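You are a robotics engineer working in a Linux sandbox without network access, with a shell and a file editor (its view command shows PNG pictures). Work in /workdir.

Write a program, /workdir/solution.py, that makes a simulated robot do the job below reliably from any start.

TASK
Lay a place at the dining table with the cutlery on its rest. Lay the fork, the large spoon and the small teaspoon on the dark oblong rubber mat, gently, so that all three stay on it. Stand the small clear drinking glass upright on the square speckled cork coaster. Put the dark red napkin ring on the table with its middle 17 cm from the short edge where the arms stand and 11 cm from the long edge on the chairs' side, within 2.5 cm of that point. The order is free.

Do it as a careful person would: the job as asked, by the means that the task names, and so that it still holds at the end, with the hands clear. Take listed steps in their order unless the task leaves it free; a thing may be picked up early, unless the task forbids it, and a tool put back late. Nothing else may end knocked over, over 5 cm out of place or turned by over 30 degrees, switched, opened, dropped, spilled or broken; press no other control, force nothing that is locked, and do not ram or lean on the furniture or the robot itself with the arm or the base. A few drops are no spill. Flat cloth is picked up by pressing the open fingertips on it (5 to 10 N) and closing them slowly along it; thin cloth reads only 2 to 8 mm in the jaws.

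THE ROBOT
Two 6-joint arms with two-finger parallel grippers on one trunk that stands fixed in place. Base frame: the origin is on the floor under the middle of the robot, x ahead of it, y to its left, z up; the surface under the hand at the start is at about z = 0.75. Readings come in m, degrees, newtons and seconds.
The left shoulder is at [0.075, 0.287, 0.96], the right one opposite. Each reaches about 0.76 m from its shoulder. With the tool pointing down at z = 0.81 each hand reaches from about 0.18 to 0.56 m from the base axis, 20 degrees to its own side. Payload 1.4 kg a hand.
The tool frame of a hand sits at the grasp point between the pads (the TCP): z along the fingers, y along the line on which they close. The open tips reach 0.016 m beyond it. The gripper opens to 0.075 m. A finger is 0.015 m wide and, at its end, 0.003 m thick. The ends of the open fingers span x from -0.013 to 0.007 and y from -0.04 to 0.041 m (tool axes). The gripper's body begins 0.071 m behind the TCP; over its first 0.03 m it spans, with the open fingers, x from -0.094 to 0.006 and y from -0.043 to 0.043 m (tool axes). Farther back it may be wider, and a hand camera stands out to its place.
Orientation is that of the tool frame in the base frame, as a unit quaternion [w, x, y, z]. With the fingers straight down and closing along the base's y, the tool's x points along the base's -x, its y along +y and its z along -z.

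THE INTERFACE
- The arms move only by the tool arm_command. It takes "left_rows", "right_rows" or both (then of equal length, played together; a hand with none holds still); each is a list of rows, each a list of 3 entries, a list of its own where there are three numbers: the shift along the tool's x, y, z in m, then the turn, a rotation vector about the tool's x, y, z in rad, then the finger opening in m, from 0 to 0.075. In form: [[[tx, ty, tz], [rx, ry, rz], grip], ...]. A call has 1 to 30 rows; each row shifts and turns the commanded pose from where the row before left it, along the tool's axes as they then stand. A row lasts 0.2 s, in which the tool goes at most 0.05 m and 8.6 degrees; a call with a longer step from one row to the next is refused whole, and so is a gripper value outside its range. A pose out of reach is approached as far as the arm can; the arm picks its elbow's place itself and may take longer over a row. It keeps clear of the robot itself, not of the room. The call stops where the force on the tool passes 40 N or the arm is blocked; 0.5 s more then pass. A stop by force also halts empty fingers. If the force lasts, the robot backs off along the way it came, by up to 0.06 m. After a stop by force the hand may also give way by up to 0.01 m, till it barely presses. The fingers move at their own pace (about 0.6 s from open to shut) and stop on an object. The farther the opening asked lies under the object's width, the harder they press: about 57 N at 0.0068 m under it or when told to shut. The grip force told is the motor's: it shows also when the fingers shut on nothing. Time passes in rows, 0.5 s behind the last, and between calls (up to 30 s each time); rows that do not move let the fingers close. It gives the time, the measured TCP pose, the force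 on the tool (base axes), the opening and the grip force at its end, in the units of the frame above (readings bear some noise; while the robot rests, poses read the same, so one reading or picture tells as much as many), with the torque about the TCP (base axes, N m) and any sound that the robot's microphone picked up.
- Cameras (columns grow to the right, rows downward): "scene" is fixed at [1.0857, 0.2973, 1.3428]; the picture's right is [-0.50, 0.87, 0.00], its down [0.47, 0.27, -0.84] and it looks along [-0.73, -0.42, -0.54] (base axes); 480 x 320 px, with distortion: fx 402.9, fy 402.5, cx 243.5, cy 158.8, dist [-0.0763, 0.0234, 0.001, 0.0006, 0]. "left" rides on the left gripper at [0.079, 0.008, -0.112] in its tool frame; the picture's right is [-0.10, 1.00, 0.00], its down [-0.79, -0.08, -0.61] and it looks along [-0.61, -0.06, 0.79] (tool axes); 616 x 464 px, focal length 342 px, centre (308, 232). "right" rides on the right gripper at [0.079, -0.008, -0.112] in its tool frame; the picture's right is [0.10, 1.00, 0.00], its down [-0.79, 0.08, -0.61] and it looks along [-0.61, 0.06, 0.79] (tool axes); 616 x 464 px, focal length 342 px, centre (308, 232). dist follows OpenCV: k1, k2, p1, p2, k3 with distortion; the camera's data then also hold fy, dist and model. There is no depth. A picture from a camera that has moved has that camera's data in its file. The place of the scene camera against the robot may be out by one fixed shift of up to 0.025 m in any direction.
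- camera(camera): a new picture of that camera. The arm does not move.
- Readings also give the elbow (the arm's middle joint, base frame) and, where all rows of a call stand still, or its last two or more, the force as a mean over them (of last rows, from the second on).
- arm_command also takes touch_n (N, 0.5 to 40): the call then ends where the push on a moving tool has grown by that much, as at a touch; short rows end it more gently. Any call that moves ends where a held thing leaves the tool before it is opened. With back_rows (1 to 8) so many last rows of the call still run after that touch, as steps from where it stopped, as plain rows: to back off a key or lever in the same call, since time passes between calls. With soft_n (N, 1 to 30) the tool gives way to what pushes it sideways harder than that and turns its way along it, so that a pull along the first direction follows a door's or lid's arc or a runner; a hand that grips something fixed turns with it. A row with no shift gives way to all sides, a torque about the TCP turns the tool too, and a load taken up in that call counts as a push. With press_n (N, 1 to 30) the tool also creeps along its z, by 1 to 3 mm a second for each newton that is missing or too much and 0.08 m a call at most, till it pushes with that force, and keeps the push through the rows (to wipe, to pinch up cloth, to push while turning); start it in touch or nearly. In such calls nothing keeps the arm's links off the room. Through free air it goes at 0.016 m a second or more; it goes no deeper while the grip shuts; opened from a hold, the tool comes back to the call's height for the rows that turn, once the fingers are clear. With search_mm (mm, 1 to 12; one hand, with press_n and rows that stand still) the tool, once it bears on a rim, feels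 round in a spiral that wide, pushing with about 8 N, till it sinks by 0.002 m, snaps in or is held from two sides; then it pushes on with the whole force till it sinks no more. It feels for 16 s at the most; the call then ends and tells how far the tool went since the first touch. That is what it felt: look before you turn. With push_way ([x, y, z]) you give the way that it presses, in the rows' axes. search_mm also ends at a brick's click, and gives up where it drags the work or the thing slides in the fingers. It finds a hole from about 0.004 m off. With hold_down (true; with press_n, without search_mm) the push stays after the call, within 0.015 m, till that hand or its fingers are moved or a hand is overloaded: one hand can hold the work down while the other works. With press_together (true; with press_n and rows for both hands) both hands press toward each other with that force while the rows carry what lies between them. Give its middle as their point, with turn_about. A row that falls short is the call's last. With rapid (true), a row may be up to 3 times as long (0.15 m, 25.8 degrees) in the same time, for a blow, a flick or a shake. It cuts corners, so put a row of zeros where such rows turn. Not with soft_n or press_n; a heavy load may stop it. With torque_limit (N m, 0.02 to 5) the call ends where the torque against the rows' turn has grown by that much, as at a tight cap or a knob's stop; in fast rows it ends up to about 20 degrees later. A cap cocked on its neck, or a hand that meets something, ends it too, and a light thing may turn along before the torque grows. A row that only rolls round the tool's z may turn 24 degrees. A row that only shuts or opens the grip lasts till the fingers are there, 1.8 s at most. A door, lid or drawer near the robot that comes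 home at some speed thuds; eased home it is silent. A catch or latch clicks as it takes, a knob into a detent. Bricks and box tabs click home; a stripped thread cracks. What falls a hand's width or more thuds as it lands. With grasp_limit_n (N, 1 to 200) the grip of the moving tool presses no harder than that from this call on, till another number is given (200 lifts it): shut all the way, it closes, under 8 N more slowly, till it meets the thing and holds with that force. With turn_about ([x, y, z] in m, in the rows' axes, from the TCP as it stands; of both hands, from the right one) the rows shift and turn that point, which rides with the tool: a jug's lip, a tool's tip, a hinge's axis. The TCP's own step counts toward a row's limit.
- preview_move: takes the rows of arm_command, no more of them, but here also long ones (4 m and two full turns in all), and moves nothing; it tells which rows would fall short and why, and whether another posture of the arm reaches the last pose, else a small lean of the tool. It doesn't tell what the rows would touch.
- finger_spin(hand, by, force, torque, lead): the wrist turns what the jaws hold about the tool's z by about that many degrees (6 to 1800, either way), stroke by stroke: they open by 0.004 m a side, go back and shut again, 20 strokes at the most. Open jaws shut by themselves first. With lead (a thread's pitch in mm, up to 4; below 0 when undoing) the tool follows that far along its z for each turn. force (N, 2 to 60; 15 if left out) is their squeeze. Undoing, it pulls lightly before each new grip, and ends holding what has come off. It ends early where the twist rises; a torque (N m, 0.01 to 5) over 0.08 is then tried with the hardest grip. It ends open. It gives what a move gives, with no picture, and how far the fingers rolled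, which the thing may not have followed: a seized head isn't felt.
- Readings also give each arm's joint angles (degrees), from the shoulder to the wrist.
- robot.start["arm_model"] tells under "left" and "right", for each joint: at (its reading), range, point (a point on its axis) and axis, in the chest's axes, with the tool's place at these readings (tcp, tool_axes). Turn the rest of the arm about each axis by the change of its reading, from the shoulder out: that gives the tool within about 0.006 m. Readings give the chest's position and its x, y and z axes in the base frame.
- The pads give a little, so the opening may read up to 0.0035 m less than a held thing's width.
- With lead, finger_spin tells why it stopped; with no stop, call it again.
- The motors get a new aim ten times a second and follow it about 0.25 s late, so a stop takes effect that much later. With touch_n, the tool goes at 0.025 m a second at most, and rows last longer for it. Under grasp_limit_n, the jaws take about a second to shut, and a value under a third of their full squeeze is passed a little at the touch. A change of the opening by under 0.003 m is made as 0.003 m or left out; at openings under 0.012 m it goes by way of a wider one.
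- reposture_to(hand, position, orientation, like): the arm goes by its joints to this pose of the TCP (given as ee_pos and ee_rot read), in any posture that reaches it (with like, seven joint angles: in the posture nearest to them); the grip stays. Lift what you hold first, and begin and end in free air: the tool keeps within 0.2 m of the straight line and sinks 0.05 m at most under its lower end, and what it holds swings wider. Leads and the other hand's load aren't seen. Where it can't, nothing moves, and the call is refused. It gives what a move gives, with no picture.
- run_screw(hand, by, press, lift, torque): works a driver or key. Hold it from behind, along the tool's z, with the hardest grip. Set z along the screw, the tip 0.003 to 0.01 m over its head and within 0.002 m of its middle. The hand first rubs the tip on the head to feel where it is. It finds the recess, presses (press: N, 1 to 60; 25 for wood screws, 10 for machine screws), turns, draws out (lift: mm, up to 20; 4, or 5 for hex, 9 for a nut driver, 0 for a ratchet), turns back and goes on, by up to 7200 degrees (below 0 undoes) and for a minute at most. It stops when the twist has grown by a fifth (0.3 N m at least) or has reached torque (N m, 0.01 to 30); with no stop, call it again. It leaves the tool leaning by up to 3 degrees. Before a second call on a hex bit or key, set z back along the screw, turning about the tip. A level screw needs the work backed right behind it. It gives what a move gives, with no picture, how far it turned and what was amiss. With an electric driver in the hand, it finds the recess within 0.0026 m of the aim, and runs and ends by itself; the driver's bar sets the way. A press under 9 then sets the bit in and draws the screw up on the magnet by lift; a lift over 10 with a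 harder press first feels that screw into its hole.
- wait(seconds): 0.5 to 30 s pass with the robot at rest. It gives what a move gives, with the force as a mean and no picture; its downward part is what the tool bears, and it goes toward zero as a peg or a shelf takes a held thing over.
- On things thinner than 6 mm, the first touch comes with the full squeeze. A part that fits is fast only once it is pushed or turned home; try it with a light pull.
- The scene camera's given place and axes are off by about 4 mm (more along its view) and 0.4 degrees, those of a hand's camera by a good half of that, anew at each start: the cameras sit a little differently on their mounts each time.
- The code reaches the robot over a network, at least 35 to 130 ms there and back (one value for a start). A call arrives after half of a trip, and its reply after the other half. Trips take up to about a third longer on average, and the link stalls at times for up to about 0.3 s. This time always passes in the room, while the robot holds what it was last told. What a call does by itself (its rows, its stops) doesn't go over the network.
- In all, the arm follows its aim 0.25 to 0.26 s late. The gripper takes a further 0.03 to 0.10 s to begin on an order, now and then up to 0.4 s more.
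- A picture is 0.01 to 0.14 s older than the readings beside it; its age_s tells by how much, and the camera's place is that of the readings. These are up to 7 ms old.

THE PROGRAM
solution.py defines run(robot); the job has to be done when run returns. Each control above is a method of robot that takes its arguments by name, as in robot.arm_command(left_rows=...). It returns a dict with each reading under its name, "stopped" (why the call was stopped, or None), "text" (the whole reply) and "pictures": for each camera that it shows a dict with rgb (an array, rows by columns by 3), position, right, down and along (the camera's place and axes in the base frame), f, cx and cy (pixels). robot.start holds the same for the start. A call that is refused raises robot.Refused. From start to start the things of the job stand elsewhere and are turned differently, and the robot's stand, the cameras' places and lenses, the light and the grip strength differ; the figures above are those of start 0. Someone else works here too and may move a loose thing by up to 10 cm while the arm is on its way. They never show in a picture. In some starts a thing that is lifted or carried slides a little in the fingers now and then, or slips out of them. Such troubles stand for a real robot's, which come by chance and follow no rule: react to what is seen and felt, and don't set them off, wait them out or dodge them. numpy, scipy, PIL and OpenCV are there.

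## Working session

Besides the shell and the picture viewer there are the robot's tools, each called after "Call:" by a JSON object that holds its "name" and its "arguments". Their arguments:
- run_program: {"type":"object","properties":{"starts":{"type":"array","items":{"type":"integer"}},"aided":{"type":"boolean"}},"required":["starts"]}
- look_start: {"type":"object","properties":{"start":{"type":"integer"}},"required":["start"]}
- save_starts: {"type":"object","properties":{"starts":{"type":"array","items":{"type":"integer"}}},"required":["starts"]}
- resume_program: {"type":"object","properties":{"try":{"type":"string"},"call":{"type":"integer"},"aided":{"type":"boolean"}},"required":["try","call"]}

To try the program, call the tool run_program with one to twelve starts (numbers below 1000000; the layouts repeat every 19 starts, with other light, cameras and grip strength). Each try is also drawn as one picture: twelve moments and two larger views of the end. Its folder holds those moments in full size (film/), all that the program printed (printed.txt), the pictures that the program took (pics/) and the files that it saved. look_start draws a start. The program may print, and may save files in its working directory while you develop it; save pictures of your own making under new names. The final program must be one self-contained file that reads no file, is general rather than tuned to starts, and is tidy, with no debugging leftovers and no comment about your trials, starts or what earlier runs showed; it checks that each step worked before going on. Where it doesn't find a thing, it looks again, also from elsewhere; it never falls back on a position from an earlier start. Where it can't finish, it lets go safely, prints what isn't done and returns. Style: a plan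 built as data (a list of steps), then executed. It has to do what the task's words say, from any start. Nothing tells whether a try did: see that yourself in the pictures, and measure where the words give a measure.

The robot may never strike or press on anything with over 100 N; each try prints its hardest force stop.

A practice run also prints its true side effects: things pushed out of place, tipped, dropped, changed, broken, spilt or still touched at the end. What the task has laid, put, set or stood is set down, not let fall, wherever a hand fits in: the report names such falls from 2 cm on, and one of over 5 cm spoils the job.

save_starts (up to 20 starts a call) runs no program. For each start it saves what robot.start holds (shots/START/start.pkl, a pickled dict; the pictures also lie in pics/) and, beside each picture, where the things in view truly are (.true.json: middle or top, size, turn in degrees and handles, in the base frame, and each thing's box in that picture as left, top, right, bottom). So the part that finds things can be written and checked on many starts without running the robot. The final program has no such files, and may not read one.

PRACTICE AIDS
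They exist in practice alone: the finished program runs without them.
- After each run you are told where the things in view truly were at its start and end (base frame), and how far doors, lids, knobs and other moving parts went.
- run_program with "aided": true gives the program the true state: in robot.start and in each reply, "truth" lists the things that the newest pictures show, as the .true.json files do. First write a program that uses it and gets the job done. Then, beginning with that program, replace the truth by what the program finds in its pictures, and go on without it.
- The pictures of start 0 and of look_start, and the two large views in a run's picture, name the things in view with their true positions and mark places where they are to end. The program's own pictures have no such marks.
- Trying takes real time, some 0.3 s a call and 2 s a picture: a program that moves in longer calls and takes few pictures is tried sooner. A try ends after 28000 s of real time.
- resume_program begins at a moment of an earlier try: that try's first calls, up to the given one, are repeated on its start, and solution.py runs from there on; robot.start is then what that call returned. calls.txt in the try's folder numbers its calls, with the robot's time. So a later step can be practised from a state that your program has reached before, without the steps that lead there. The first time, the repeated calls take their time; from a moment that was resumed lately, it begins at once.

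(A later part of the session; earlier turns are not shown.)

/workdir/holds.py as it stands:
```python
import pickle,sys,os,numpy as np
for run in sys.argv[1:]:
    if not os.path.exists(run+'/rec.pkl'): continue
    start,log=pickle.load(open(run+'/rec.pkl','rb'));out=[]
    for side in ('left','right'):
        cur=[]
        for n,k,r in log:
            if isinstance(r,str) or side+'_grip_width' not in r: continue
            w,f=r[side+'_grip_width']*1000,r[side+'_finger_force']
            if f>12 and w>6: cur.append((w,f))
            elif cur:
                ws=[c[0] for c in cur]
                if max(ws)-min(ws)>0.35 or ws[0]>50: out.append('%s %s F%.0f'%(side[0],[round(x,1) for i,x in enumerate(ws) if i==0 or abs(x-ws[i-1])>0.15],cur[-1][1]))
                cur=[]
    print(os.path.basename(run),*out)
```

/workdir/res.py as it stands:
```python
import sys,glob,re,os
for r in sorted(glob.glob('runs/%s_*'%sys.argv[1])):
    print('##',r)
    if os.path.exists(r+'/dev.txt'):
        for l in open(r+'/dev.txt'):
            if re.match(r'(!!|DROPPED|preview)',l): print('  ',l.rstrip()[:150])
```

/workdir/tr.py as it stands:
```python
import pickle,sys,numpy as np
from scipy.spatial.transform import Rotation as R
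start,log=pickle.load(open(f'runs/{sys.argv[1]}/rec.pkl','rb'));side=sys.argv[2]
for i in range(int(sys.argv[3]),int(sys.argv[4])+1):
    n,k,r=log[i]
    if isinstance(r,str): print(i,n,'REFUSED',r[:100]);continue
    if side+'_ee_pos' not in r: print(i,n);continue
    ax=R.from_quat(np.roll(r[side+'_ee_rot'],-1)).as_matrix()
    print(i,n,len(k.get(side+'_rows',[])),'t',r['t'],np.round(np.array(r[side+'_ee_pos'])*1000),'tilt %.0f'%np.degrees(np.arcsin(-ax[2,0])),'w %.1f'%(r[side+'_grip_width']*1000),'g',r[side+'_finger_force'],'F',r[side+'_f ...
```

Call:
{"name": "run_program", "arguments": {"starts": [100,101,102,103,104,105,106,107,108,109]}}

```text
start 100: the program ran to its end; ended at 318 s after 247 calls; force stops 0; side effects: none; picture: runs/022_start100/film.png
truly, at the start (base frame, m): table fork middle [0.4, -0.12, 0.752], turned -180.0 degrees; drip mat middle [0.42, -0.02, 0.756], turned 90.0 degrees; table spoon middle [0.4, -0.18, 0.753], turned -180.0 degrees; teaspoon middle [0.45, 0.08, 0.752], turned -180.0 degrees; napkin ring middle [0.518, 0.181, 0.765], turned 9.0 degrees; left table setting top [0.57, -0.13, 0.75], turned 90.0 degrees; juice glass middle [0.602, 0.115, 0.793], turned -68.0 degrees; coaster middle [0.291, 0.119, 0.753], turned -142.0 degrees; vitamin tablet middle [0.34, 0.28, 0.757], turned 0.0 degrees; vitamin tablet middle [0.32, 0.28, 0.757], turned 0.0 degrees; vitamin dish middle [0.32, 0.28, 0.757], turned 0.0 degrees; mon lid middle [0.39, 0.377, 0.772], turned to -0.0 degrees (shut 0.0, open 110.0); tue lid middle [0.42, 0.377, 0.772], turned to -0.0 degrees (shut 0.0, open 110.0); salt shaker middle [0.6, 0.25, 0.792], turned 0.0 degrees; wed lid middle [0.45, 0.377, 0.772], turned to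 -0.0 degrees (shut 0.0, open 110.0); thu lid middle [0.48, 0.377, 0.772], turned to -0.0 degrees (shut 0.0, open 110.0)
truly, at the end (base frame, m): table fork middle [0.418, 0.014, 0.764], turned 180.0 degrees; drip mat middle [0.42, -0.02, 0.756], turned 90.0 degrees; table spoon middle [0.402, -0.044, 0.765], turned -180.0 degrees; teaspoon middle [0.448, -0.016, 0.764], turned 180.0 degrees; napkin ring middle [0.424, -0.197, 0.765], turned 9.0 degrees; left table setting top [0.57, -0.13, 0.75], turned 90.0 degrees; juice glass middle [0.294, 0.116, 0.799], turned -78.0 degrees; coaster middle [0.291, 0.119, 0.753], turned -142.0 degrees; vitamin tablet middle [0.3, 0.28, 0.757], turned 0.0 degrees; vitamin tablet middle [0.32, 0.28, 0.757], turned 0.0 degrees; vitamin dish middle [0.32, 0.28, 0.757], turned 0.0 degrees; vitamin tablet middle [0.34, 0.28, 0.757], turned 0.0 degrees; mon lid middle [0.39, 0.377, 0.772], turned to -0.0 degrees (shut 0.0, open 110.0); tue lid middle [0.42, 0.377, 0.772], turned to -0.0 degrees (shut 0.0, open 110.0); wed lid middle [0.45, 0.377, 0.772], turned to -0.0 degrees (shut 0.0, open 110.0); thu lid middle [0.48, 0.377, 0.772], turned to -0.0 degrees (shut 0.0, open 110.0)
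truly, parts that move: mon lid turns from 0 (shut) to 110 (open) degrees: -0 at the start, -0 to -0 on the way, -0 at the end; tue lid turns from 0 (shut) to 110 (open) degrees: -0 at the start, -0 to -0 on the way, -0 at the end; wed lid turns from 0 (shut) to 110 (open) degrees: -0 at the start, -0 to -0 on the way, -0 at the end; thu lid turns from 0 (shut) to 110 (open) degrees: -0 at the start, -0 to -0 on the way, -0 at the end; fri lid turns from 0 (shut) to 110 (open) degrees: -0 at the start, -0 to -0 on the way, -0 at the end; sat lid turns from 0 (shut) to 110 (open) degrees: -0 at the start, -0 to -0 on the way, -0 at the end; sun lid turns from 0 (shut) to 110 (open) degrees: -0 at the start, -0 to -0 on the way, -0 at the end

start 101: the program ran to its end; ended at 306 s after 250 calls; force stops 0; side effects: none; picture: runs/022_start101/film.png
truly, at the start (base frame, m): table fork middle [0.4, -0.07, 0.752], turned -180.0 degrees; drip mat middle [0.42, 0.03, 0.756], turned 90.0 degrees; table spoon middle [0.4, -0.13, 0.753], turned -180.0 degrees; teaspoon middle [0.427, 0.251, 0.752], turned 72.0 degrees; napkin ring middle [0.517, 0.224, 0.765], turned 159.0 degrees; left table setting top [0.57, -0.08, 0.75], turned 90.0 degrees; juice glass middle [0.633, 0.198, 0.793], turned -24.0 degrees; coaster middle [0.311, 0.215, 0.753], turned 105.0 degrees; vitamin tablet middle [0.3, 0.33, 0.757], turned 0.0 degrees; vitamin tablet middle [0.32, 0.33, 0.757], turned 0.0 degrees; vitamin dish middle [0.32, 0.33, 0.757], turned 0.0 degrees; vitamin tablet middle [0.34, 0.33, 0.757], turned 0.0 degrees; mon lid middle [0.39, 0.427, 0.772], turned to -0.0 degrees (shut 0.0, open 110.0); tue lid middle [0.42, 0.427, 0.772], turned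 to -0.0 degrees (shut 0.0, open 110.0); wed lid middle [0.45, 0.427, 0.772], turned to -0.0 degrees (shut 0.0, open 110.0); thu lid middle [0.48, 0.427, 0.772], turned to -0.0 degrees (shut 0.0, open 110.0)
truly, at the end (base frame, m): table fork middle [0.422, 0.059, 0.764], turned 179.0 degrees; drip mat middle [0.42, 0.03, 0.756], turned 90.0 degrees; table spoon middle [0.412, 0.001, 0.765], turned 180.0 degrees; teaspoon middle [0.397, 0.029, 0.764], turned 0.0 degrees; napkin ring middle [0.42, -0.148, 0.765], turned 147.0 degrees; left table setting top [0.57, -0.08, 0.75], turned 90.0 degrees; juice glass middle [0.302, 0.214, 0.799], turned -63.0 degrees; coaster middle [0.311, 0.215, 0.753], turned 105.0 degrees; vitamin tablet middle [0.3, 0.33, 0.757], turned 0.0 degrees; vitamin tablet middle [0.32, 0.33, 0.757], turned 0.0 degrees; vitamin dish middle [0.32, 0.33, 0.757], turned 0.0 degrees; vitamin tablet middle [0.34, 0.33, 0.757], turned 0.0 degrees; mon lid middle [0.39, 0.427, 0.772], turned to -0.0 degrees (shut 0.0, open 110.0); tue lid middle [0.42, 0.427, 0.772], turned to -0.0 degrees (shut 0.0, open 110.0); wed lid middle [0.45, 0.427, 0.772], turned to -0.0 degrees (shut 0.0, open 110.0); thu lid middle [0.48, 0.427, 0.772], turned to -0.0 degrees (shut 0.0, open 110.0)
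truly, parts that move: mon lid turns from 0 (shut) to 110 (open) degrees: -0 at the start, -0 to -0 on the way, -0 at the end; tue lid turns from 0 (shut) to 110 (open) degrees: -0 at the start, -0 to -0 on the way, -0 at the end; wed lid turns from 0 (shut) to 110 (open) degrees: -0 at the start, -0 to -0 on the way, -0 at the end; thu lid turns from 0 (shut) to 110 (open) degrees: -0 at the start, -0 to -0 on the way, -0 at the end; fri lid turns from 0 (shut) to 110 (open) degrees: -0 at the start, -0 to -0 on the way, -0 at the end; sat lid turns from 0 (shut) to 110 (open) degrees: -0 at the start, -0 to -0 on the way, -0 at the end; sun lid turns from 0 (shut) to 110 (open) degrees: -0 at the start, -0 to -0 on the way, -0 at the end

start 102: the program ran to its end; ended at 320 s after 254 calls; force stops 0; side effects: none; picture: runs/022_start102/film.png
truly, at the start (base frame, m): table fork middle [0.4, -0.17, 0.752], turned -180.0 degrees; drip mat middle [0.42, -0.07, 0.756], turned 90.0 degrees; table spoon middle [0.4, -0.23, 0.753], turned 180.0 degrees; teaspoon middle [0.475, 0.046, 0.752], turned 9.0 degrees; napkin ring middle [0.414, 0.127, 0.765], turned -106.0 degrees; left table setting top [0.57, -0.18, 0.75], turned 90.0 degrees; juice glass middle [0.498, 0.122, 0.793], turned 77.0 degrees; coaster middle [0.326, 0.119, 0.753], turned 5.0 degrees; vitamin tablet middle [0.3, 0.23, 0.757], turned 0.0 degrees; vitamin tablet middle [0.32, 0.23, 0.757], turned 0.0 degrees; vitamin dish middle [0.32, 0.23, 0.757], turned 0.0 degrees; vitamin tablet middle [0.34, 0.23, 0.757], turned 0.0 degrees; mon lid middle [0.39, 0.326, 0.772], turned to -0.0 degrees (shut 0.0, open 110.0); tue lid middle [0.42, 0.326, 0.772], turned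 to -0.0 degrees (shut 0.0, open 110.0); wed lid middle [0.45, 0.326, 0.772], turned to -0.0 degrees (shut 0.0, open 110.0); thu lid middle [0.48, 0.326, 0.772], turned to -0.0 degrees (shut 0.0, open 110.0)
truly, at the end (base frame, m): table fork middle [0.419, -0.04, 0.764], turned -180.0 degrees; drip mat middle [0.42, -0.07, 0.756], turned 90.0 degrees; table spoon middle [0.413, -0.097, 0.765], turned -180.0 degrees; teaspoon middle [0.406, -0.068, 0.764], turned 2.0 degrees; napkin ring middle [0.417, -0.247, 0.765], turned -107.0 degrees; left table setting top [0.57, -0.18, 0.75], turned 90.0 degrees; juice glass middle [0.325, 0.121, 0.799], turned 77.0 degrees; coaster middle [0.326, 0.119, 0.753], turned 5.0 degrees; vitamin tablet middle [0.3, 0.23, 0.757], turned 0.0 degrees; vitamin tablet middle [0.32, 0.23, 0.757], turned 0.0 degrees; vitamin dish middle [0.32, 0.23, 0.757], turned 0.0 degrees; vitamin tablet middle [0.34, 0.23, 0.757], turned 0.0 degrees; mon lid middle [0.39, 0.326, 0.772], turned to -0.0 degrees (shut 0.0, open 110.0); tue lid middle [0.42, 0.326, 0.772], turned to -0.0 degrees (shut 0.0, open 110.0); wed lid middle [0.45, 0.326, 0.772], turned to -0.0 degrees (shut 0.0, open 110.0); thu lid middle [0.48, 0.326, 0.772], turned to -0.0 degrees (shut 0.0, open 110.0)
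truly, parts that move: mon lid turns from 0 (shut) to 110 (open) degrees: -0 at the start, -0 to -0 on the way, -0 at the end; tue lid turns from 0 (shut) to 110 (open) degrees: -0 at the start, -0 to -0 on the way, -0 at the end; wed lid turns from 0 (shut) to 110 (open) degrees: -0 at the start, -0 to -0 on the way, -0 at the end; thu lid turns from 0 (shut) to 110 (open) degrees: -0 at the start, -0 to -0 on the way, -0 at the end; fri lid turns from 0 (shut) to 110 (open) degrees: -0 at the start, -0 to -0 on the way, -0 at the end; sat lid turns from 0 (shut) to 110 (open) degrees: -0 at the start, -0 to -0 on the way, -0 at the end; sun lid turns from 0 (shut) to 110 (open) degrees: -0 at the start, -0 to -0 on the way, -0 at the end

start 103: the program ran to its end; ended at 307 s after 248 calls; force stops 0; side effects: none; picture: runs/022_start103/film.png
truly, at the start (base frame, m): table fork middle [0.35, -0.12, 0.752], turned -180.0 degrees; drip mat middle [0.37, -0.02, 0.756], turned 90.0 degrees; table spoon middle [0.35, -0.18, 0.753], turned 180.0 degrees; teaspoon middle [0.4, 0.08, 0.752], turned 180.0 degrees; napkin ring middle [0.45, 0.177, 0.765], turned -136.0 degrees; left table setting top [0.52, -0.13, 0.75], turned 90.0 degrees; juice glass middle [0.541, 0.15, 0.793], turned 40.0 degrees; coaster middle [0.242, 0.132, 0.753], turned 170.0 degrees; vitamin tablet middle [0.29, 0.28, 0.757], turned 0.0 degrees; vitamin tablet middle [0.27, 0.28, 0.757], turned 0.0 degrees; vitamin dish middle [0.27, 0.28, 0.757], turned 0.0 degrees; vitamin tablet middle [0.25, 0.28, 0.757], turned 0.0 degrees; salt shaker middle [0.55, 0.25, 0.792], turned 0.0 degrees; mon lid middle [0.34, 0.376, 0.772], turned to -0.0 degrees (shut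 0.0, open 110.0); tue lid middle [0.37, 0.376, 0.772], turned to -0.0 degrees (shut 0.0, open 110.0); wed lid middle [0.4, 0.376, 0.772], turned to -0.0 degrees (shut 0.0, open 110.0)
truly, at the end (base frame, m): table fork middle [0.369, 0.014, 0.764], turned 180.0 degrees; drip mat middle [0.37, -0.02, 0.756], turned 90.0 degrees; table spoon middle [0.356, -0.044, 0.765], turned -180.0 degrees; teaspoon middle [0.396, -0.017, 0.764], turned -180.0 degrees; napkin ring middle [0.371, -0.197, 0.765], turned -168.0 degrees; left table setting top [0.52, -0.13, 0.75], turned 90.0 degrees; juice glass middle [0.237, 0.132, 0.799], turned 20.0 degrees; coaster middle [0.242, 0.132, 0.753], turned 170.0 degrees; vitamin tablet middle [0.27, 0.28, 0.757], turned 0.0 degrees; vitamin tablet middle [0.29, 0.28, 0.757], turned 0.0 degrees; vitamin tablet middle [0.25, 0.28, 0.757], turned 0.0 degrees; vitamin dish middle [0.27, 0.28, 0.757], turned 0.0 degrees; mon lid middle [0.34, 0.376, 0.772], turned to -0.0 degrees (shut 0.0, open 110.0); tue lid middle [0.37, 0.376, 0.772], turned to -0.0 degrees (shut 0.0, open 110.0); wed lid middle [0.4, 0.376, 0.772], turned to -0.0 degrees (shut 0.0, open 110.0); thu lid middle [0.43, 0.376, 0.772], turned to -0.0 degrees (shut 0.0, open 110.0)
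truly, parts that move: mon lid turns from 0 (shut) to 110 (open) degrees: -0 at the start, -0 to -0 on the way, -0 at the end; tue lid turns from 0 (shut) to 110 (open) degrees: -0 at the start, -0 to -0 on the way, -0 at the end; wed lid turns from 0 (shut) to 110 (open) degrees: -0 at the start, -0 to -0 on the way, -0 at the end; thu lid turns from 0 (shut) to 110 (open) degrees: -0 at the start, -0 to -0 on the way, -0 at the end; sat lid turns from 0 (shut) to 110 (open) degrees: -0 at the start, -0 to -0 on the way, -0 at the end; fri lid turns from 0 (shut) to 110 (open) degrees: -0 at the start, -0 to -0 on the way, -0 at the end; sun lid turns from 0 (shut) to 110 (open) degrees: -0 at the start, -0 to -0 on the way, -0 at the end
Trying again: the spoon has been moved.

start 104: the program ran to its end; ended at 313 s after 258 calls; force stops 0; side effects: none; picture: runs/022_start104/film.png
truly, at the start (base frame, m): table fork middle [0.4, -0.07, 0.752], turned -180.0 degrees; drip mat middle [0.42, 0.03, 0.756], turned 90.0 degrees; table spoon middle [0.4, -0.13, 0.753], turned -180.0 degrees; teaspoon middle [0.402, 0.128, 0.752], turned -178.0 degrees; napkin ring middle [0.474, 0.266, 0.765], turned -174.0 degrees; left table setting top [0.57, -0.08, 0.75], turned 90.0 degrees; juice glass middle [0.625, 0.162, 0.793], turned 65.0 degrees; coaster middle [0.287, 0.22, 0.753], turned -109.0 degrees; vitamin tablet middle [0.32, 0.33, 0.757], turned 0.0 degrees; vitamin tablet middle [0.34, 0.33, 0.757], turned 0.0 degrees; vitamin tablet middle [0.3, 0.33, 0.757], turned 0.0 degrees; vitamin dish middle [0.32, 0.33, 0.757], turned 0.0 degrees; mon lid middle [0.39, 0.427, 0.772], turned to -0.0 degrees (shut 0.0, open 110.0);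 tue lid middle [0.42, 0.427, 0.772], turned to -0.0 degrees (shut 0.0, open 110.0); wed lid middle [0.45, 0.427, 0.772], turned to -0.0 degrees (shut 0.0, open 110.0); thu lid middle [0.48, 0.427, 0.772], turned to -0.0 degrees (shut 0.0, open 110.0)
truly, at the end (base frame, m): table fork middle [0.418, 0.065, 0.764], turned 180.0 degrees; drip mat middle [0.42, 0.03, 0.756], turned 90.0 degrees; table spoon middle [0.413, 0.003, 0.765], turned 180.0 degrees; teaspoon middle [0.439, 0.035, 0.764], turned -180.0 degrees; napkin ring middle [0.425, -0.145, 0.765], turned -175.0 degrees; left table setting top [0.57, -0.08, 0.75], turned 90.0 degrees; juice glass middle [0.283, 0.221, 0.799], turned 26.0 degrees; coaster middle [0.287, 0.22, 0.753], turned -109.0 degrees; vitamin tablet middle [0.3, 0.33, 0.757], turned 0.0 degrees; vitamin tablet middle [0.32, 0.33, 0.757], turned 0.0 degrees; vitamin dish middle [0.32, 0.33, 0.757], turned 0.0 degrees; vitamin tablet middle [0.34, 0.33, 0.757], turned 0.0 degrees; mon lid middle [0.39, 0.427, 0.772], turned to -0.0 degrees (shut 0.0, open 110.0); tue lid middle [0.42, 0.427, 0.772], turned to -0.0 degrees (shut 0.0, open 110.0); wed lid middle [0.45, 0.427, 0.772], turned to -0.0 degrees (shut 0.0, open 110.0); thu lid middle [0.48, 0.427, 0.772], turned to -0.0 degrees (shut 0.0, open 110.0)
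truly, parts that move: mon lid turns from 0 (shut) to 110 (open) degrees: -0 at the start, -0 to -0 on the way, -0 at the end; tue lid turns from 0 (shut) to 110 (open) degrees: -0 at the start, -0 to -0 on the way, -0 at the end; wed lid turns from 0 (shut) to 110 (open) degrees: -0 at the start, -0 to -0 on the way, -0 at the end; thu lid turns from 0 (shut) to 110 (open) degrees: -0 at the start, -0 to -0 on the way, -0 at the end; fri lid turns from 0 (shut) to 110 (open) degrees: -0 at the start, -0 to -0 on the way, -0 at the end; sat lid turns from 0 (shut) to 110 (open) degrees: -0 at the start, -0 to -0 on the way, -0 at the end; sun lid turns from 0 (shut) to 110 (open) degrees: -0 at the start, -0 to -0 on the way, -0 at the end
Trying again: the fork has been moved.

start 105: the program ran to its end; ended at 371 s after 302 calls; force stops 0; side effects: none; picture: runs/022_start105/film.png
truly, at the start (base frame, m): table fork middle [0.4, -0.07, 0.752], turned -180.0 degrees; drip mat middle [0.42, 0.03, 0.756], turned 90.0 degrees; table spoon middle [0.4, -0.13, 0.753], turned -180.0 degrees; teaspoon middle [0.529, 0.226, 0.752], turned -175.0 degrees; napkin ring middle [0.414, 0.192, 0.765], turned 8.0 degrees; left table setting top [0.57, -0.08, 0.75], turned 90.0 degrees; juice glass middle [0.607, 0.102, 0.793], turned -21.0 degrees; coaster middle [0.293, 0.191, 0.753], turned -45.0 degrees; vitamin tablet middle [0.34, 0.33, 0.757], turned 0.0 degrees; vitamin tablet middle [0.32, 0.33, 0.757], turned 0.0 degrees; vitamin dish middle [0.32, 0.33, 0.757], turned 0.0 degrees; vitamin tablet middle [0.3, 0.33, 0.757], turned 0.0 degrees; mon lid middle [0.39, 0.427, 0.772], turned to -0.0 degrees (shut 0.0, open 110.0); tue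 lid middle [0.42, 0.427, 0.772], turned to -0.0 degrees (shut 0.0, open 110.0); wed lid middle [0.45, 0.427, 0.772], turned to -0.0 degrees (shut 0.0, open 110.0); salt shaker middle [0.6, 0.3, 0.792], turned 0.0 degrees
truly, at the end (base frame, m): table fork middle [0.424, 0.064, 0.764], turned 180.0 degrees; drip mat middle [0.42, 0.031, 0.756], turned 90.0 degrees; table spoon middle [0.415, 0.003, 0.765], turned -180.0 degrees; teaspoon middle [0.445, 0.032, 0.764], turned -180.0 degrees; napkin ring middle [0.422, -0.146, 0.765], turned 10.0 degrees; left table setting top [0.57, -0.08, 0.75], turned 90.0 degrees; juice glass middle [0.289, 0.188, 0.799], turned -66.0 degrees; coaster middle [0.294, 0.191, 0.753], turned -45.0 degrees; vitamin tablet middle [0.3, 0.33, 0.757], turned 0.0 degrees; vitamin tablet middle [0.32, 0.33, 0.757], turned 0.0 degrees; vitamin dish middle [0.32, 0.33, 0.757], turned 0.0 degrees; vitamin tablet middle [0.34, 0.33, 0.757], turned 0.0 degrees; mon lid middle [0.39, 0.427, 0.772], turned to -0.0 degrees (shut 0.0, open 110.0); tue lid middle [0.42, 0.427, 0.772], turned to -0.0 degrees (shut 0.0, open 110.0); wed lid middle [0.45, 0.427, 0.772], turned to -0.0 degrees (shut 0.0, open 110.0); thu lid middle [0.48, 0.427, 0.772], turned to -0.0 degrees (shut 0.0, open 110.0)
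truly, parts that move: mon lid turns from 0 (shut) to 110 (open) degrees: -0 at the start, -0 to -0 on the way, -0 at the end; tue lid turns from 0 (shut) to 110 (open) degrees: -0 at the start, -0 to -0 on the way, -0 at the end; wed lid turns from 0 (shut) to 110 (open) degrees: -0 at the start, -0 to -0 on the way, -0 at the end; thu lid turns from 0 (shut) to 110 (open) degrees: -0 at the start, -0 to -0 on the way, -0 at the end; fri lid turns from 0 (shut) to 110 (open) degrees: -0 at the start, -0 to -0 on the way, -0 at the end; sat lid turns from 0 (shut) to 110 (open) degrees: -0 at the start, -0 to -0 on the way, -0 at the end; sun lid turns from 0 (shut) to 110 (open) degrees: -0 at the start, -0 to -0 on the way, -0 at the end
Trying again: the fork has been moved.
Trying again: the fork slipped out of the fingers.

start 106: the program ran to its end; ended at 315 s after 247 calls; force stops 0; side effects: none; picture: runs/022_start106/film.png
truly, at the start (base frame, m): table fork middle [0.4, -0.12, 0.752], turned -180.0 degrees; drip mat middle [0.42, -0.02, 0.756], turned 90.0 degrees; table spoon middle [0.4, -0.18, 0.753], turned 180.0 degrees; teaspoon middle [0.37, 0.072, 0.752], turned 4.0 degrees; napkin ring middle [0.526, 0.164, 0.765], turned -145.0 degrees; left table setting top [0.57, -0.13, 0.75], turned 90.0 degrees; juice glass middle [0.607, -0.011, 0.793], turned -50.0 degrees; coaster middle [0.411, 0.167, 0.753], turned 162.0 degrees; vitamin tablet middle [0.32, 0.28, 0.757], turned 0.0 degrees; vitamin tablet middle [0.3, 0.28, 0.757], turned 0.0 degrees; vitamin tablet middle [0.34, 0.28, 0.757], turned 0.0 degrees; vitamin dish middle [0.32, 0.28, 0.757], turned 0.0 degrees; mon lid middle [0.39, 0.376, 0.772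], turned to -0.0 degrees (shut 0.0, open 110.0); tue lid middle [0.42, 0.376, 0.772], turned to -0.0 degrees (shut 0.0, open 110.0); wed lid middle [0.45, 0.376, 0.772], turned to -0.0 degrees (shut 0.0, open 110.0); salt shaker middle [0.6, 0.25, 0.792], turned 0.0 degrees
truly, at the end (base frame, m): table fork middle [0.419, 0.011, 0.764], turned 180.0 degrees; drip mat middle [0.42, -0.02, 0.756], turned 90.0 degrees; table spoon middle [0.412, -0.047, 0.765], turned 180.0 degrees; teaspoon middle [0.424, -0.018, 0.764], turned -1.0 degrees; napkin ring middle [0.426, -0.195, 0.765], turned -146.0 degrees; left table setting top [0.57, -0.13, 0.75], turned 90.0 degrees; juice glass middle [0.411, 0.172, 0.799], turned 0.0 degrees; coaster middle [0.411, 0.167, 0.753], turned 162.0 degrees; vitamin tablet middle [0.3, 0.28, 0.757], turned 0.0 degrees; vitamin tablet middle [0.32, 0.28, 0.757], turned 0.0 degrees; vitamin dish middle [0.32, 0.28, 0.757], turned 0.0 degrees; vitamin tablet middle [0.34, 0.28, 0.757], turned 0.0 degrees; mon lid middle [0.39, 0.376, 0.772], turned to -0.0 degrees (shut 0.0, open 110.0); tue lid middle [0.42, 0.376, 0.772], turned to -0.0 degrees (shut 0.0, open 110.0); wed lid middle [0.45, 0.376, 0.772], turned to -0.0 degrees (shut 0.0, open 110.0); thu lid middle [0.48, 0.376, 0.772], turned to -0.0 degrees (shut 0.0, open 110.0)
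truly, parts that move: mon lid turns from 0 (shut) to 110 (open) degrees: -0 at the start, -0 to -0 on the way, -0 at the end; tue lid turns from 0 (shut) to 110 (open) degrees: -0 at the start, -0 to -0 on the way, -0 at the end; wed lid turns from 0 (shut) to 110 (open) degrees: -0 at the start, -0 to -0 on the way, -0 at the end; thu lid turns from 0 (shut) to 110 (open) degrees: -0 at the start, -0 to -0 on the way, -0 at the end; fri lid turns from 0 (shut) to 110 (open) degrees: -0 at the start, -0 to -0 on the way, -0 at the end; sat lid turns from 0 (shut) to 110 (open) degrees: -0 at the start, -0 to -0 on the way, -0 at the end; sun lid turns from 0 (shut) to 110 (open) degrees: -0 at the start, -0 to -0 on the way, -0 at the end

start 107: the program ran to its end; ended at 306 s after 253 calls; force stops 0; side effects: none; picture: runs/022_start107/film.png
truly, at the start (base frame, m): table fork middle [0.35, -0.12, 0.752], turned -180.0 degrees; drip mat middle [0.37, -0.02, 0.756], turned 90.0 degrees; table spoon middle [0.35, -0.18, 0.753], turned 180.0 degrees; teaspoon middle [0.426, 0.078, 0.752], turned 1.0 degrees; napkin ring middle [0.47, 0.137, 0.765], turned 21.0 degrees; left table setting top [0.52, -0.13, 0.75], turned 90.0 degrees; juice glass middle [0.55, 0.116, 0.793], turned 83.0 degrees; coaster middle [0.248, 0.142, 0.753], turned 71.0 degrees; salt shaker middle [0.55, 0.25, 0.792], turned 0.0 degrees; vitamin dish middle [0.27, 0.28, 0.757], turned 0.0 degrees; wed lid middle [0.4, 0.376, 0.772], turned to -0.0 degrees (shut 0.0, open 110.0); tue lid middle [0.37, 0.376, 0.772], turned to -0.0 degrees (shut 0.0, open 110.0); thu lid middle [0.43, 0.376, 0.772], turned to -0.0 degrees (shut 0.0, open 110.0); mon lid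 middle [0.34, 0.376, 0.772], turned to -0.0 degrees (shut 0.0, open 110.0); fri lid middle [0.46, 0.376, 0.772], turned to -0.0 degrees (shut 0.0, open 110.0); vitamin organizer middle [0.43, 0.38, 0.76], turned 0.0 degrees
truly, at the end (base frame, m): table fork middle [0.369, 0.014, 0.764], turned -180.0 degrees; drip mat middle [0.37, -0.02, 0.756], turned 90.0 degrees; table spoon middle [0.361, -0.044, 0.765], turned 180.0 degrees; teaspoon middle [0.38, -0.016, 0.764], turned 0.0 degrees; napkin ring middle [0.367, -0.192, 0.765], turned 61.0 degrees; left table setting top [0.52, -0.13, 0.75], turned 90.0 degrees; juice glass middle [0.246, 0.141, 0.799], turned 25.0 degrees; coaster middle [0.249, 0.14, 0.753], turned 71.0 degrees; vitamin tablet middle [0.25, 0.28, 0.757], turned 0.0 degrees; vitamin tablet middle [0.27, 0.28, 0.757], turned 0.0 degrees; vitamin tablet middle [0.29, 0.28, 0.757], turned 0.0 degrees; vitamin dish middle [0.27, 0.28, 0.757], turned 0.0 degrees; mon lid middle [0.34, 0.376, 0.772], turned to -0.0 degrees (shut 0.0, open 110.0); tue lid middle [0.37, 0.376, 0.772], turned to -0.0 degrees (shut 0.0, open 110.0); wed lid middle [0.4, 0.376, 0.772], turned to -0.0 degrees (shut 0.0, open 110.0); thu lid middle [0.43, 0.376, 0.772], turned to -0.0 degrees (shut 0.0, open 110.0)
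truly, parts that move: wed lid turns from 0 (shut) to 110 (open) degrees: -0 at the start, -0 to -0 on the way, -0 at the end; tue lid turns from 0 (shut) to 110 (open) degrees: -0 at the start, -0 to -0 on the way, -0 at the end; thu lid turns from 0 (shut) to 110 (open) degrees: -0 at the start, -0 to -0 on the way, -0 at the end; mon lid turns from 0 (shut) to 110 (open) degrees: -0 at the start, -0 to -0 on the way, -0 at the end; fri lid turns from 0 (shut) to 110 (open) degrees: -0 at the start, -0 to -0 on the way, -0 at the end; sat lid turns from 0 (shut) to 110 (open) degrees: -0 at the start, -0 to -0 on the way, -0 at the end; sun lid turns from 0 (shut) to 110 (open) degrees: -0 at the start, -0 to -0 on the way, -0 at the end

start 108: the program ran to its end; ended at 407 s after 313 calls; force stops 0; side effects: none; picture: runs/022_start108/film.png
truly, at the start (base frame, m): table fork middle [0.4, -0.07, 0.752], turned -180.0 degrees; drip mat middle [0.42, 0.03, 0.756], turned 90.0 degrees; table spoon middle [0.4, -0.13, 0.753], turned -180.0 degrees; teaspoon middle [0.489, 0.135, 0.752], turned 9.0 degrees; napkin ring middle [0.476, 0.223, 0.765], turned 168.0 degrees; left table setting top [0.57, -0.08, 0.75], turned 90.0 degrees; juice glass middle [0.701, 0.141, 0.793], turned -76.0 degrees; coaster middle [0.329, 0.221, 0.753], turned -72.0 degrees; vitamin tablet middle [0.34, 0.33, 0.757], turned 0.0 degrees; vitamin tablet middle [0.32, 0.33, 0.757], turned 0.0 degrees; vitamin dish middle [0.32, 0.33, 0.757], turned 0.0 degrees; vitamin tablet middle [0.3, 0.33, 0.757], turned 0.0 degrees; mon lid middle [0.39, 0.427, 0.772], turned to -0.0 degrees (shut 0.0, open 110.0); tue lid middle [0.42, 0.427, 0.772], turned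 to -0.0 degrees (shut 0.0, open 110.0); wed lid middle [0.45, 0.427, 0.772], turned to -0.0 degrees (shut 0.0, open 110.0); thu lid middle [0.48, 0.427, 0.772], turned to -0.0 degrees (shut 0.0, open 110.0)
truly, at the end (base frame, m): table fork middle [0.42, 0.065, 0.764], turned 179.0 degrees; drip mat middle [0.42, 0.03, 0.756], turned 90.0 degrees; table spoon middle [0.412, 0.003, 0.765], turned -179.0 degrees; teaspoon middle [0.404, 0.037, 0.764], turned -1.0 degrees; napkin ring middle [0.424, -0.15, 0.765], turned 166.0 degrees; left table setting top [0.57, -0.08, 0.75], turned 90.0 degrees; juice glass middle [0.328, 0.221, 0.799], turned -112.0 degrees; coaster middle [0.329, 0.221, 0.753], turned -72.0 degrees; vitamin tablet middle [0.3, 0.33, 0.757], turned 0.0 degrees; vitamin tablet middle [0.32, 0.33, 0.757], turned 0.0 degrees; vitamin dish middle [0.32, 0.33, 0.757], turned 0.0 degrees; vitamin tablet middle [0.34, 0.33, 0.757], turned 0.0 degrees; mon lid middle [0.39, 0.427, 0.772], turned to -0.0 degrees (shut 0.0, open 110.0); tue lid middle [0.42, 0.427, 0.772], turned to -0.0 degrees (shut 0.0, open 110.0); wed lid middle [0.45, 0.427, 0.772], turned to -0.0 degrees (shut 0.0, open 110.0); thu lid middle [0.48, 0.427, 0.772], turned to -0.0 degrees (shut 0.0, open 110.0)
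truly, parts that move: mon lid turns from 0 (shut) to 110 (open) degrees: -0 at the start, -0 to -0 on the way, -0 at the end; tue lid turns from 0 (shut) to 110 (open) degrees: -0 at the start, -0 to -0 on the way, -0 at the end; wed lid turns from 0 (shut) to 110 (open) degrees: -0 at the start, -0 to -0 on the way, -0 at the end; thu lid turns from 0 (shut) to 110 (open) degrees: -0 at the start, -0 to -0 on the way, -0 at the end; fri lid turns from 0 (shut) to 110 (open) degrees: -0 at the start, -0 to -0 on the way, -0 at the end; sat lid turns from 0 (shut) to 110 (open) degrees: -0 at the start, -0 to -0 on the way, -0 at the end; sun lid turns from 0 (shut) to 110 (open) degrees: -0 at the start, -0 to -0 on the way, -0 at the end
Trying again: the teaspoon has been moved.

start 109: the program ran to its end; ended at 303 s after 248 calls; force stops 0; side effects: none; picture: runs/022_start109/film.png
truly, at the start (base frame, m): table fork middle [0.35, -0.07, 0.752], turned -180.0 degrees; drip mat middle [0.37, 0.03, 0.756], turned 90.0 degrees; table spoon middle [0.35, -0.13, 0.753], turned -180.0 degrees; teaspoon middle [0.487, 0.174, 0.752], turned 44.0 degrees; napkin ring middle [0.4, 0.332, 0.765], turned -55.0 degrees; left table setting top [0.52, -0.08, 0.75], turned 90.0 degrees; juice glass middle [0.601, 0.151, 0.793], turned 100.0 degrees; coaster middle [0.298, 0.225, 0.753], turned 16.0 degrees; vitamin tablet middle [0.29, 0.33, 0.757], turned 0.0 degrees; vitamin tablet middle [0.27, 0.33, 0.757], turned 0.0 degrees; vitamin dish middle [0.27, 0.33, 0.757], turned 0.0 degrees; vitamin tablet middle [0.25, 0.33, 0.757], turned 0.0 degrees; mon lid middle [0.34, 0.427, 0.772], turned to -0.0 degrees (shut 0.0, open 110.0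); tue lid middle [0.37, 0.427, 0.772], turned to -0.0 degrees (shut 0.0, open 110.0); salt shaker middle [0.55, 0.3, 0.792], turned 0.0 degrees; wed lid middle [0.4, 0.427, 0.772], turned to -0.0 degrees (shut 0.0, open 110.0)
truly, at the end (base frame, m): table fork middle [0.378, 0.059, 0.764], turned 179.0 degrees; drip mat middle [0.37, 0.03, 0.756], turned 90.0 degrees; table spoon middle [0.365, 0.004, 0.765], turned -180.0 degrees; teaspoon middle [0.355, 0.032, 0.764], turned -1.0 degrees; napkin ring middle [0.362, -0.147, 0.765], turned 159.0 degrees; left table setting top [0.52, -0.08, 0.75], turned 90.0 degrees; juice glass middle [0.298, 0.228, 0.799], turned 170.0 degrees; coaster middle [0.298, 0.225, 0.753], turned 16.0 degrees; vitamin tablet middle [0.27, 0.33, 0.757], turned 0.0 degrees; vitamin tablet middle [0.29, 0.33, 0.757], turned 0.0 degrees; vitamin tablet middle [0.25, 0.33, 0.757], turned 0.0 degrees; vitamin dish middle [0.27, 0.33, 0.757], turned 0.0 degrees; mon lid middle [0.34, 0.427, 0.772], turned to -0.0 degrees (shut 0.0, open 110.0); tue lid middle [0.37, 0.427, 0.772], turned to -0.0 degrees (shut 0.0, open 110.0); wed lid middle [0.4, 0.427, 0.772], turned to -0.0 degrees (shut 0.0, open 110.0); thu lid middle [0.43, 0.427, 0.772], turned to -0.0 degrees (shut 0.0, open 110.0)
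truly, parts that move: mon lid turns from 0 (shut) to 110 (open) degrees: -0 at the start, -0 to -0 on the way, -0 at the end; tue lid turns from 0 (shut) to 110 (open) degrees: -0 at the start, -0 to -0 on the way, -0 at the end; wed lid turns from 0 (shut) to 110 (open) degrees: -0 at the start, -0 to -0 on the way, -0 at the end; thu lid turns from 0 (shut) to 110 (open) degrees: -0 at the start, -0 to -0 on the way, -0 at the end; fri lid turns from 0 (shut) to 110 (open) degrees: -0 at the start, -0 to -0 on the way, -0 at the end; sun lid turns from 0 (shut) to 110 (open) degrees: -0 at the start, -0 to -0 on the way, -0 at the end; sat lid turns from 0 (shut) to 110 (open) degrees: -0 at the start, -0 to -0 on the way, -0 at the end
```

View /workdir/runs/022_start108/film.png

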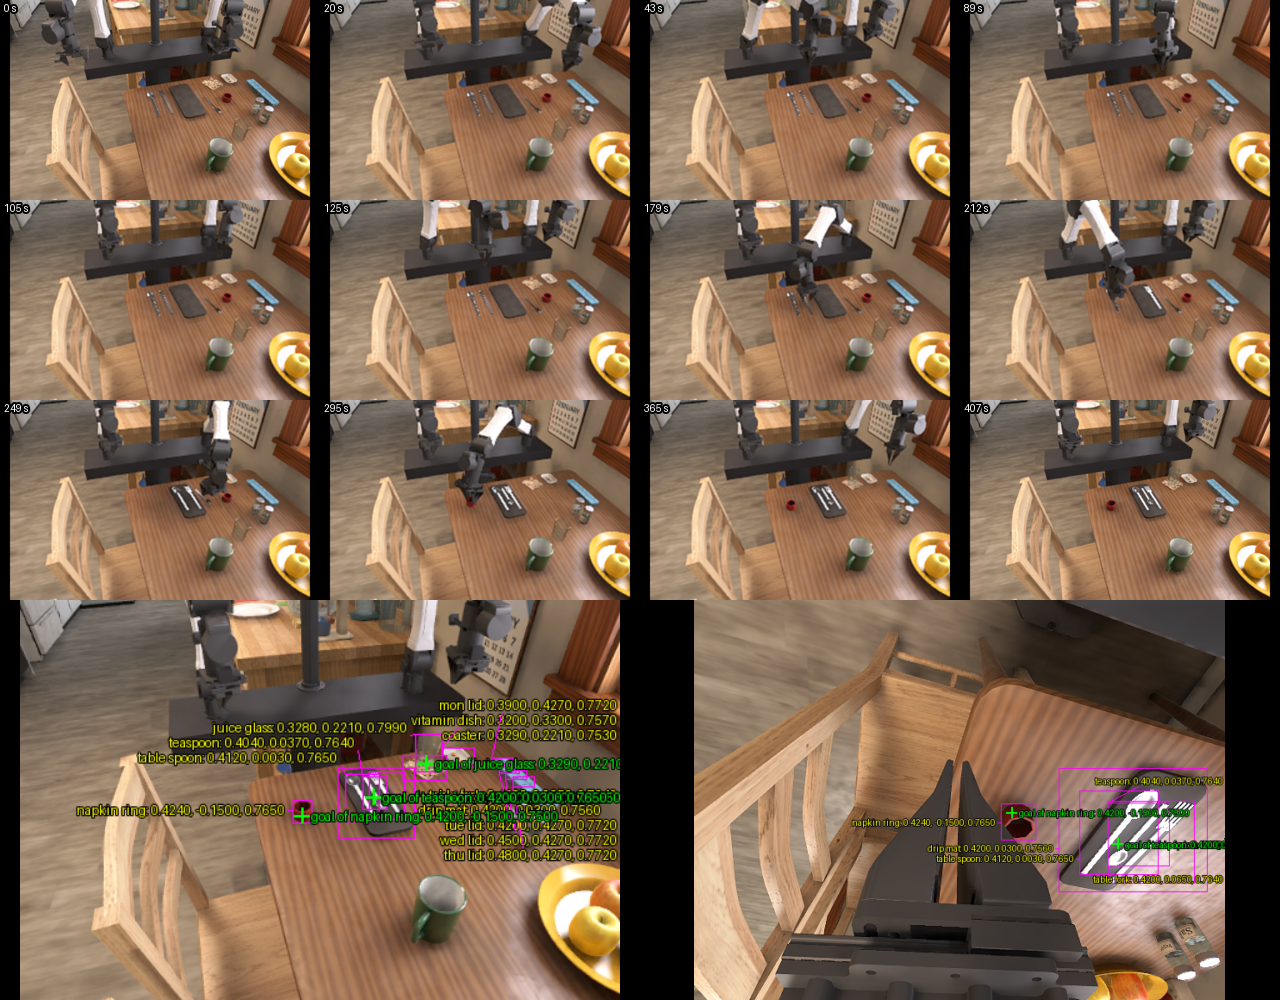

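```bash
cd /workdir && python3 res.py 022; python3 holds.py runs/022_*; grep -h "^==" runs/022_*/dev.txt | awk '{print $2,$3,$4}' | sort | uniq -c | sort -rn | head -20
```

```text
## runs/022_start100
## runs/022_start101
## runs/022_start102
## runs/022_start103
   !! 84 the spoon has been moved
## runs/022_start104
   !! 67 the fork has been moved
## runs/022_start105
   !! 65 the fork has been moved
   !! 85 the fork slipped out of the fingers
## runs/022_start106
## runs/022_start107
## runs/022_start108
   !! 174 the teaspoon has been moved
## runs/022_start109
022_start100 l [56.5] F26
022_start101 l [55.5] F20
022_start102 l [56.2] F21
022_start103 l [56.4] F22
022_start104 l [56.1] F22
022_start105 l [57.0, 56.8, 55.8, 56.0] F21
022_start106 r [57.3] F23
022_start107 l [56.2, 57.3, 57.1, 57.3, 57.1, 57.3] F24
022_start108 l [57.0, 56.4] F22
022_start109 l [56.6] F26
     11 spoon right yaw
     10 teaspoon left yaw
      9 glass left yaw
      8 ring left yaw
      7 fork left yaw
      6 fork right yaw
      2 ring right yaw
      1 teaspoon right yaw
      1 glass right yaw
```

```bash
cd /workdir && for s in 105 107; do grep -A14 "^== glass" runs/022_start$s/dev.txt | cut -c1-150; python3 tr.py 022_start$s left 150 246 | awk '/w 5[4-9]/'; done
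```

```text
== glass left  yaw -30 tilt 28
travel left 71 top 0.887
  locate glass 1 ['0.93+0.15'] [-0.8 -2.1]
near d[0.7, 0.1, 0.1] r[0.1, -0.3, 0.1] F[-4, 1, -3] w75.0
  locate glass 1 ['0.90+0.15'] [ 0.7 -0.4]
near d[0.8, 0.0, 0.2] r[-0.0, -0.3, -0.0] F[-5, 2, -2] w75.0
  locate glass 1 ['0.88+0.15'] [-1.  -0.1]
near d[0.2, -2.5, -0.9] r[-0.0, -0.4, -0.0] F[-2, 2, 0] w75.0
down d[0.2, -2.5, -0.9] r[-0.0, -0.4, -0.0] F[-2, 2, 0] w75.0
shut d[2.4, -3.9, 0.5] r[-0.3, -0.6, -0.2] F[1, 0, 0] w57.0
travel left 69 top 0.837
  locate coaster 1 ['0.82+0.15'] [-1.5 -1.2]
near d[-1.3, -0.3, -1.4] r[-0.1, 0.2, 0.1] F[2, -3, -2] w56.0
down d[-5.3, 0.0, 0.5] r[0.2, 1.2, 0.1] F[-5, 2, 10] w56.0
  locate coaster 1 ['0.78+0.15'] [0.6 0.9]
208 arm_command 2 t 262.9 [ 416. -169.  791.] tilt 34 w 56.5 g 0.0 F [0.8, -0.2, 2.5]  
209 arm_command 10 t 265.5 [ 408. -147.  871.] tilt 33 w 56.5 g 0.0 F [-0.2, -1.0, -2.7]  
210 wait 0 t 266.5 [ 408. -147.  871.] tilt 33 w 56.5 g 0.1 F [1.2, -1.4, -2.9]  
233 arm_command 2 t 289.2 [611.  91. 826.] tilt 34 w 57.0 g 26.4 F [1.3, -0.2, 0.5]  
234 arm_command 6 t 291.0 [611.  91. 851.] tilt 34 w 56.8 g 26.7 F [-1.4, 0.2, -2.4]  
236 arm_command 23 t 296.4 [297. 175. 848.] tilt 32 w 55.8 g 21.4 F [3.1, -1.8, -1.5]  
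237 wait 0 t 297.5 [297. 175. 848.] tilt 32 w 56.0 g 22.6 F [2.1, -1.8, -1.7]  
239 arm_command 4 t 299.1 [297. 175. 836.] tilt 32 w 56.0 g 21.5 F [-1.1, 1.0, 0.8]  
240 arm_command 1 t 299.9 [296. 176. 835.] tilt 32 w 56.0 g 21.2 F [2.3, -2.7, -2.4]  
241 arm_command 5 t 301.5 [292. 176. 826.] tilt 32 w 56.0 g 21.3 F [-4.9, 2.2, 9.9]  
== glass left  yaw -40 tilt 21
travel right 52 top 0.980
travel left 71 top 0.982
  locate glass 1 ['0.90+0.15'] [ 0.2 -2. ]
near d[-0.8, -0.1, -0.9] r[0.1, 0.2, 0.3] F[2, -1, 1] w74.6
  locate glass 1 ['0.92+0.15'] [0.1 0.4]
near d[-1.1, 0.3, -0.8] r[0.1, 0.4, -0.1] F[6, -2, 0] w74.6
  locate glass 1 ['0.88+0.15'] [0.1 0.8]
near d[0.8, 0.2, 0.7] r[-0.0, -0.2, 0.0] F[-1, 1, 2] w74.6
down d[0.8, 0.2, 0.7] r[-0.0, -0.2, 0.0] F[-1, 1, 2] w74.6
shut d[0.5, 0.2, -1.4] r[0.1, -0.1, -0.3] F[-5, 2, 2] w56.2
travel left 64 top 0.835
  locate coaster 1 ['0.61+0.15', '0.63-0.15', '0.38-0.15'] [-3.   1.1]
near d[2.6, -3.7, 4.4] r[-1.0, -0.4, -0.0] F[0, 0, 8] w57.1
down d[4.2, -5.4, 13.7] r[-1.6, -0.6, 0.3] F[-2, 3, 18] w57.3
181 arm_command 2 t 226.6 [551. 119. 806.] tilt 20 w 56.2 g 22.1 F [-4.8, 1.6, 1.6]  
182 arm_command 6 t 228.4 [550. 120. 830.] tilt 19 w 57.3 g 25.8 F [0.4, 0.2, -5.0]  
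184 arm_command 21 t 233.3 [249. 143. 837.] tilt 22 w 57.1 g 24.3 F [3.4, -1.8, -2.3]  
185 wait 0 t 234.3 [249. 143. 837.] tilt 22 w 57.1 g 24.6 F [3.7, -2.1, -1.1]  
187 arm_command 5 t 236.2 [246. 141. 828.] tilt 23 w 57.3 g 24.1 F [0.4, -0.8, 5.5]  
188 arm_command 1 t 237.0 [246. 140. 828.] tilt 23 w 57.3 g 24.2 F [0.2, 1.2, 12.0]  
189 arm_command 1 t 237.8 [247. 139. 827.] tilt 23 w 57.1 g 23.9 F [-1.5, 1.7, 16.9]  
190 arm_command 1 t 238.5 [248. 140. 827.] tilt 23 w 57.1 g 24.0 F [-0.3, 0.7, 13.3]  
191 arm_command 1 t 239.3 [248. 139. 827.] tilt 23 w 57.1 g 23.8 F [-0.1, 0.1, 8.5]  
192 arm_command 7 t 241.3 [249. 138. 826.] tilt 24 w 57.3 g 24.0 F [-1.8, 3.1, 18.3]  
```

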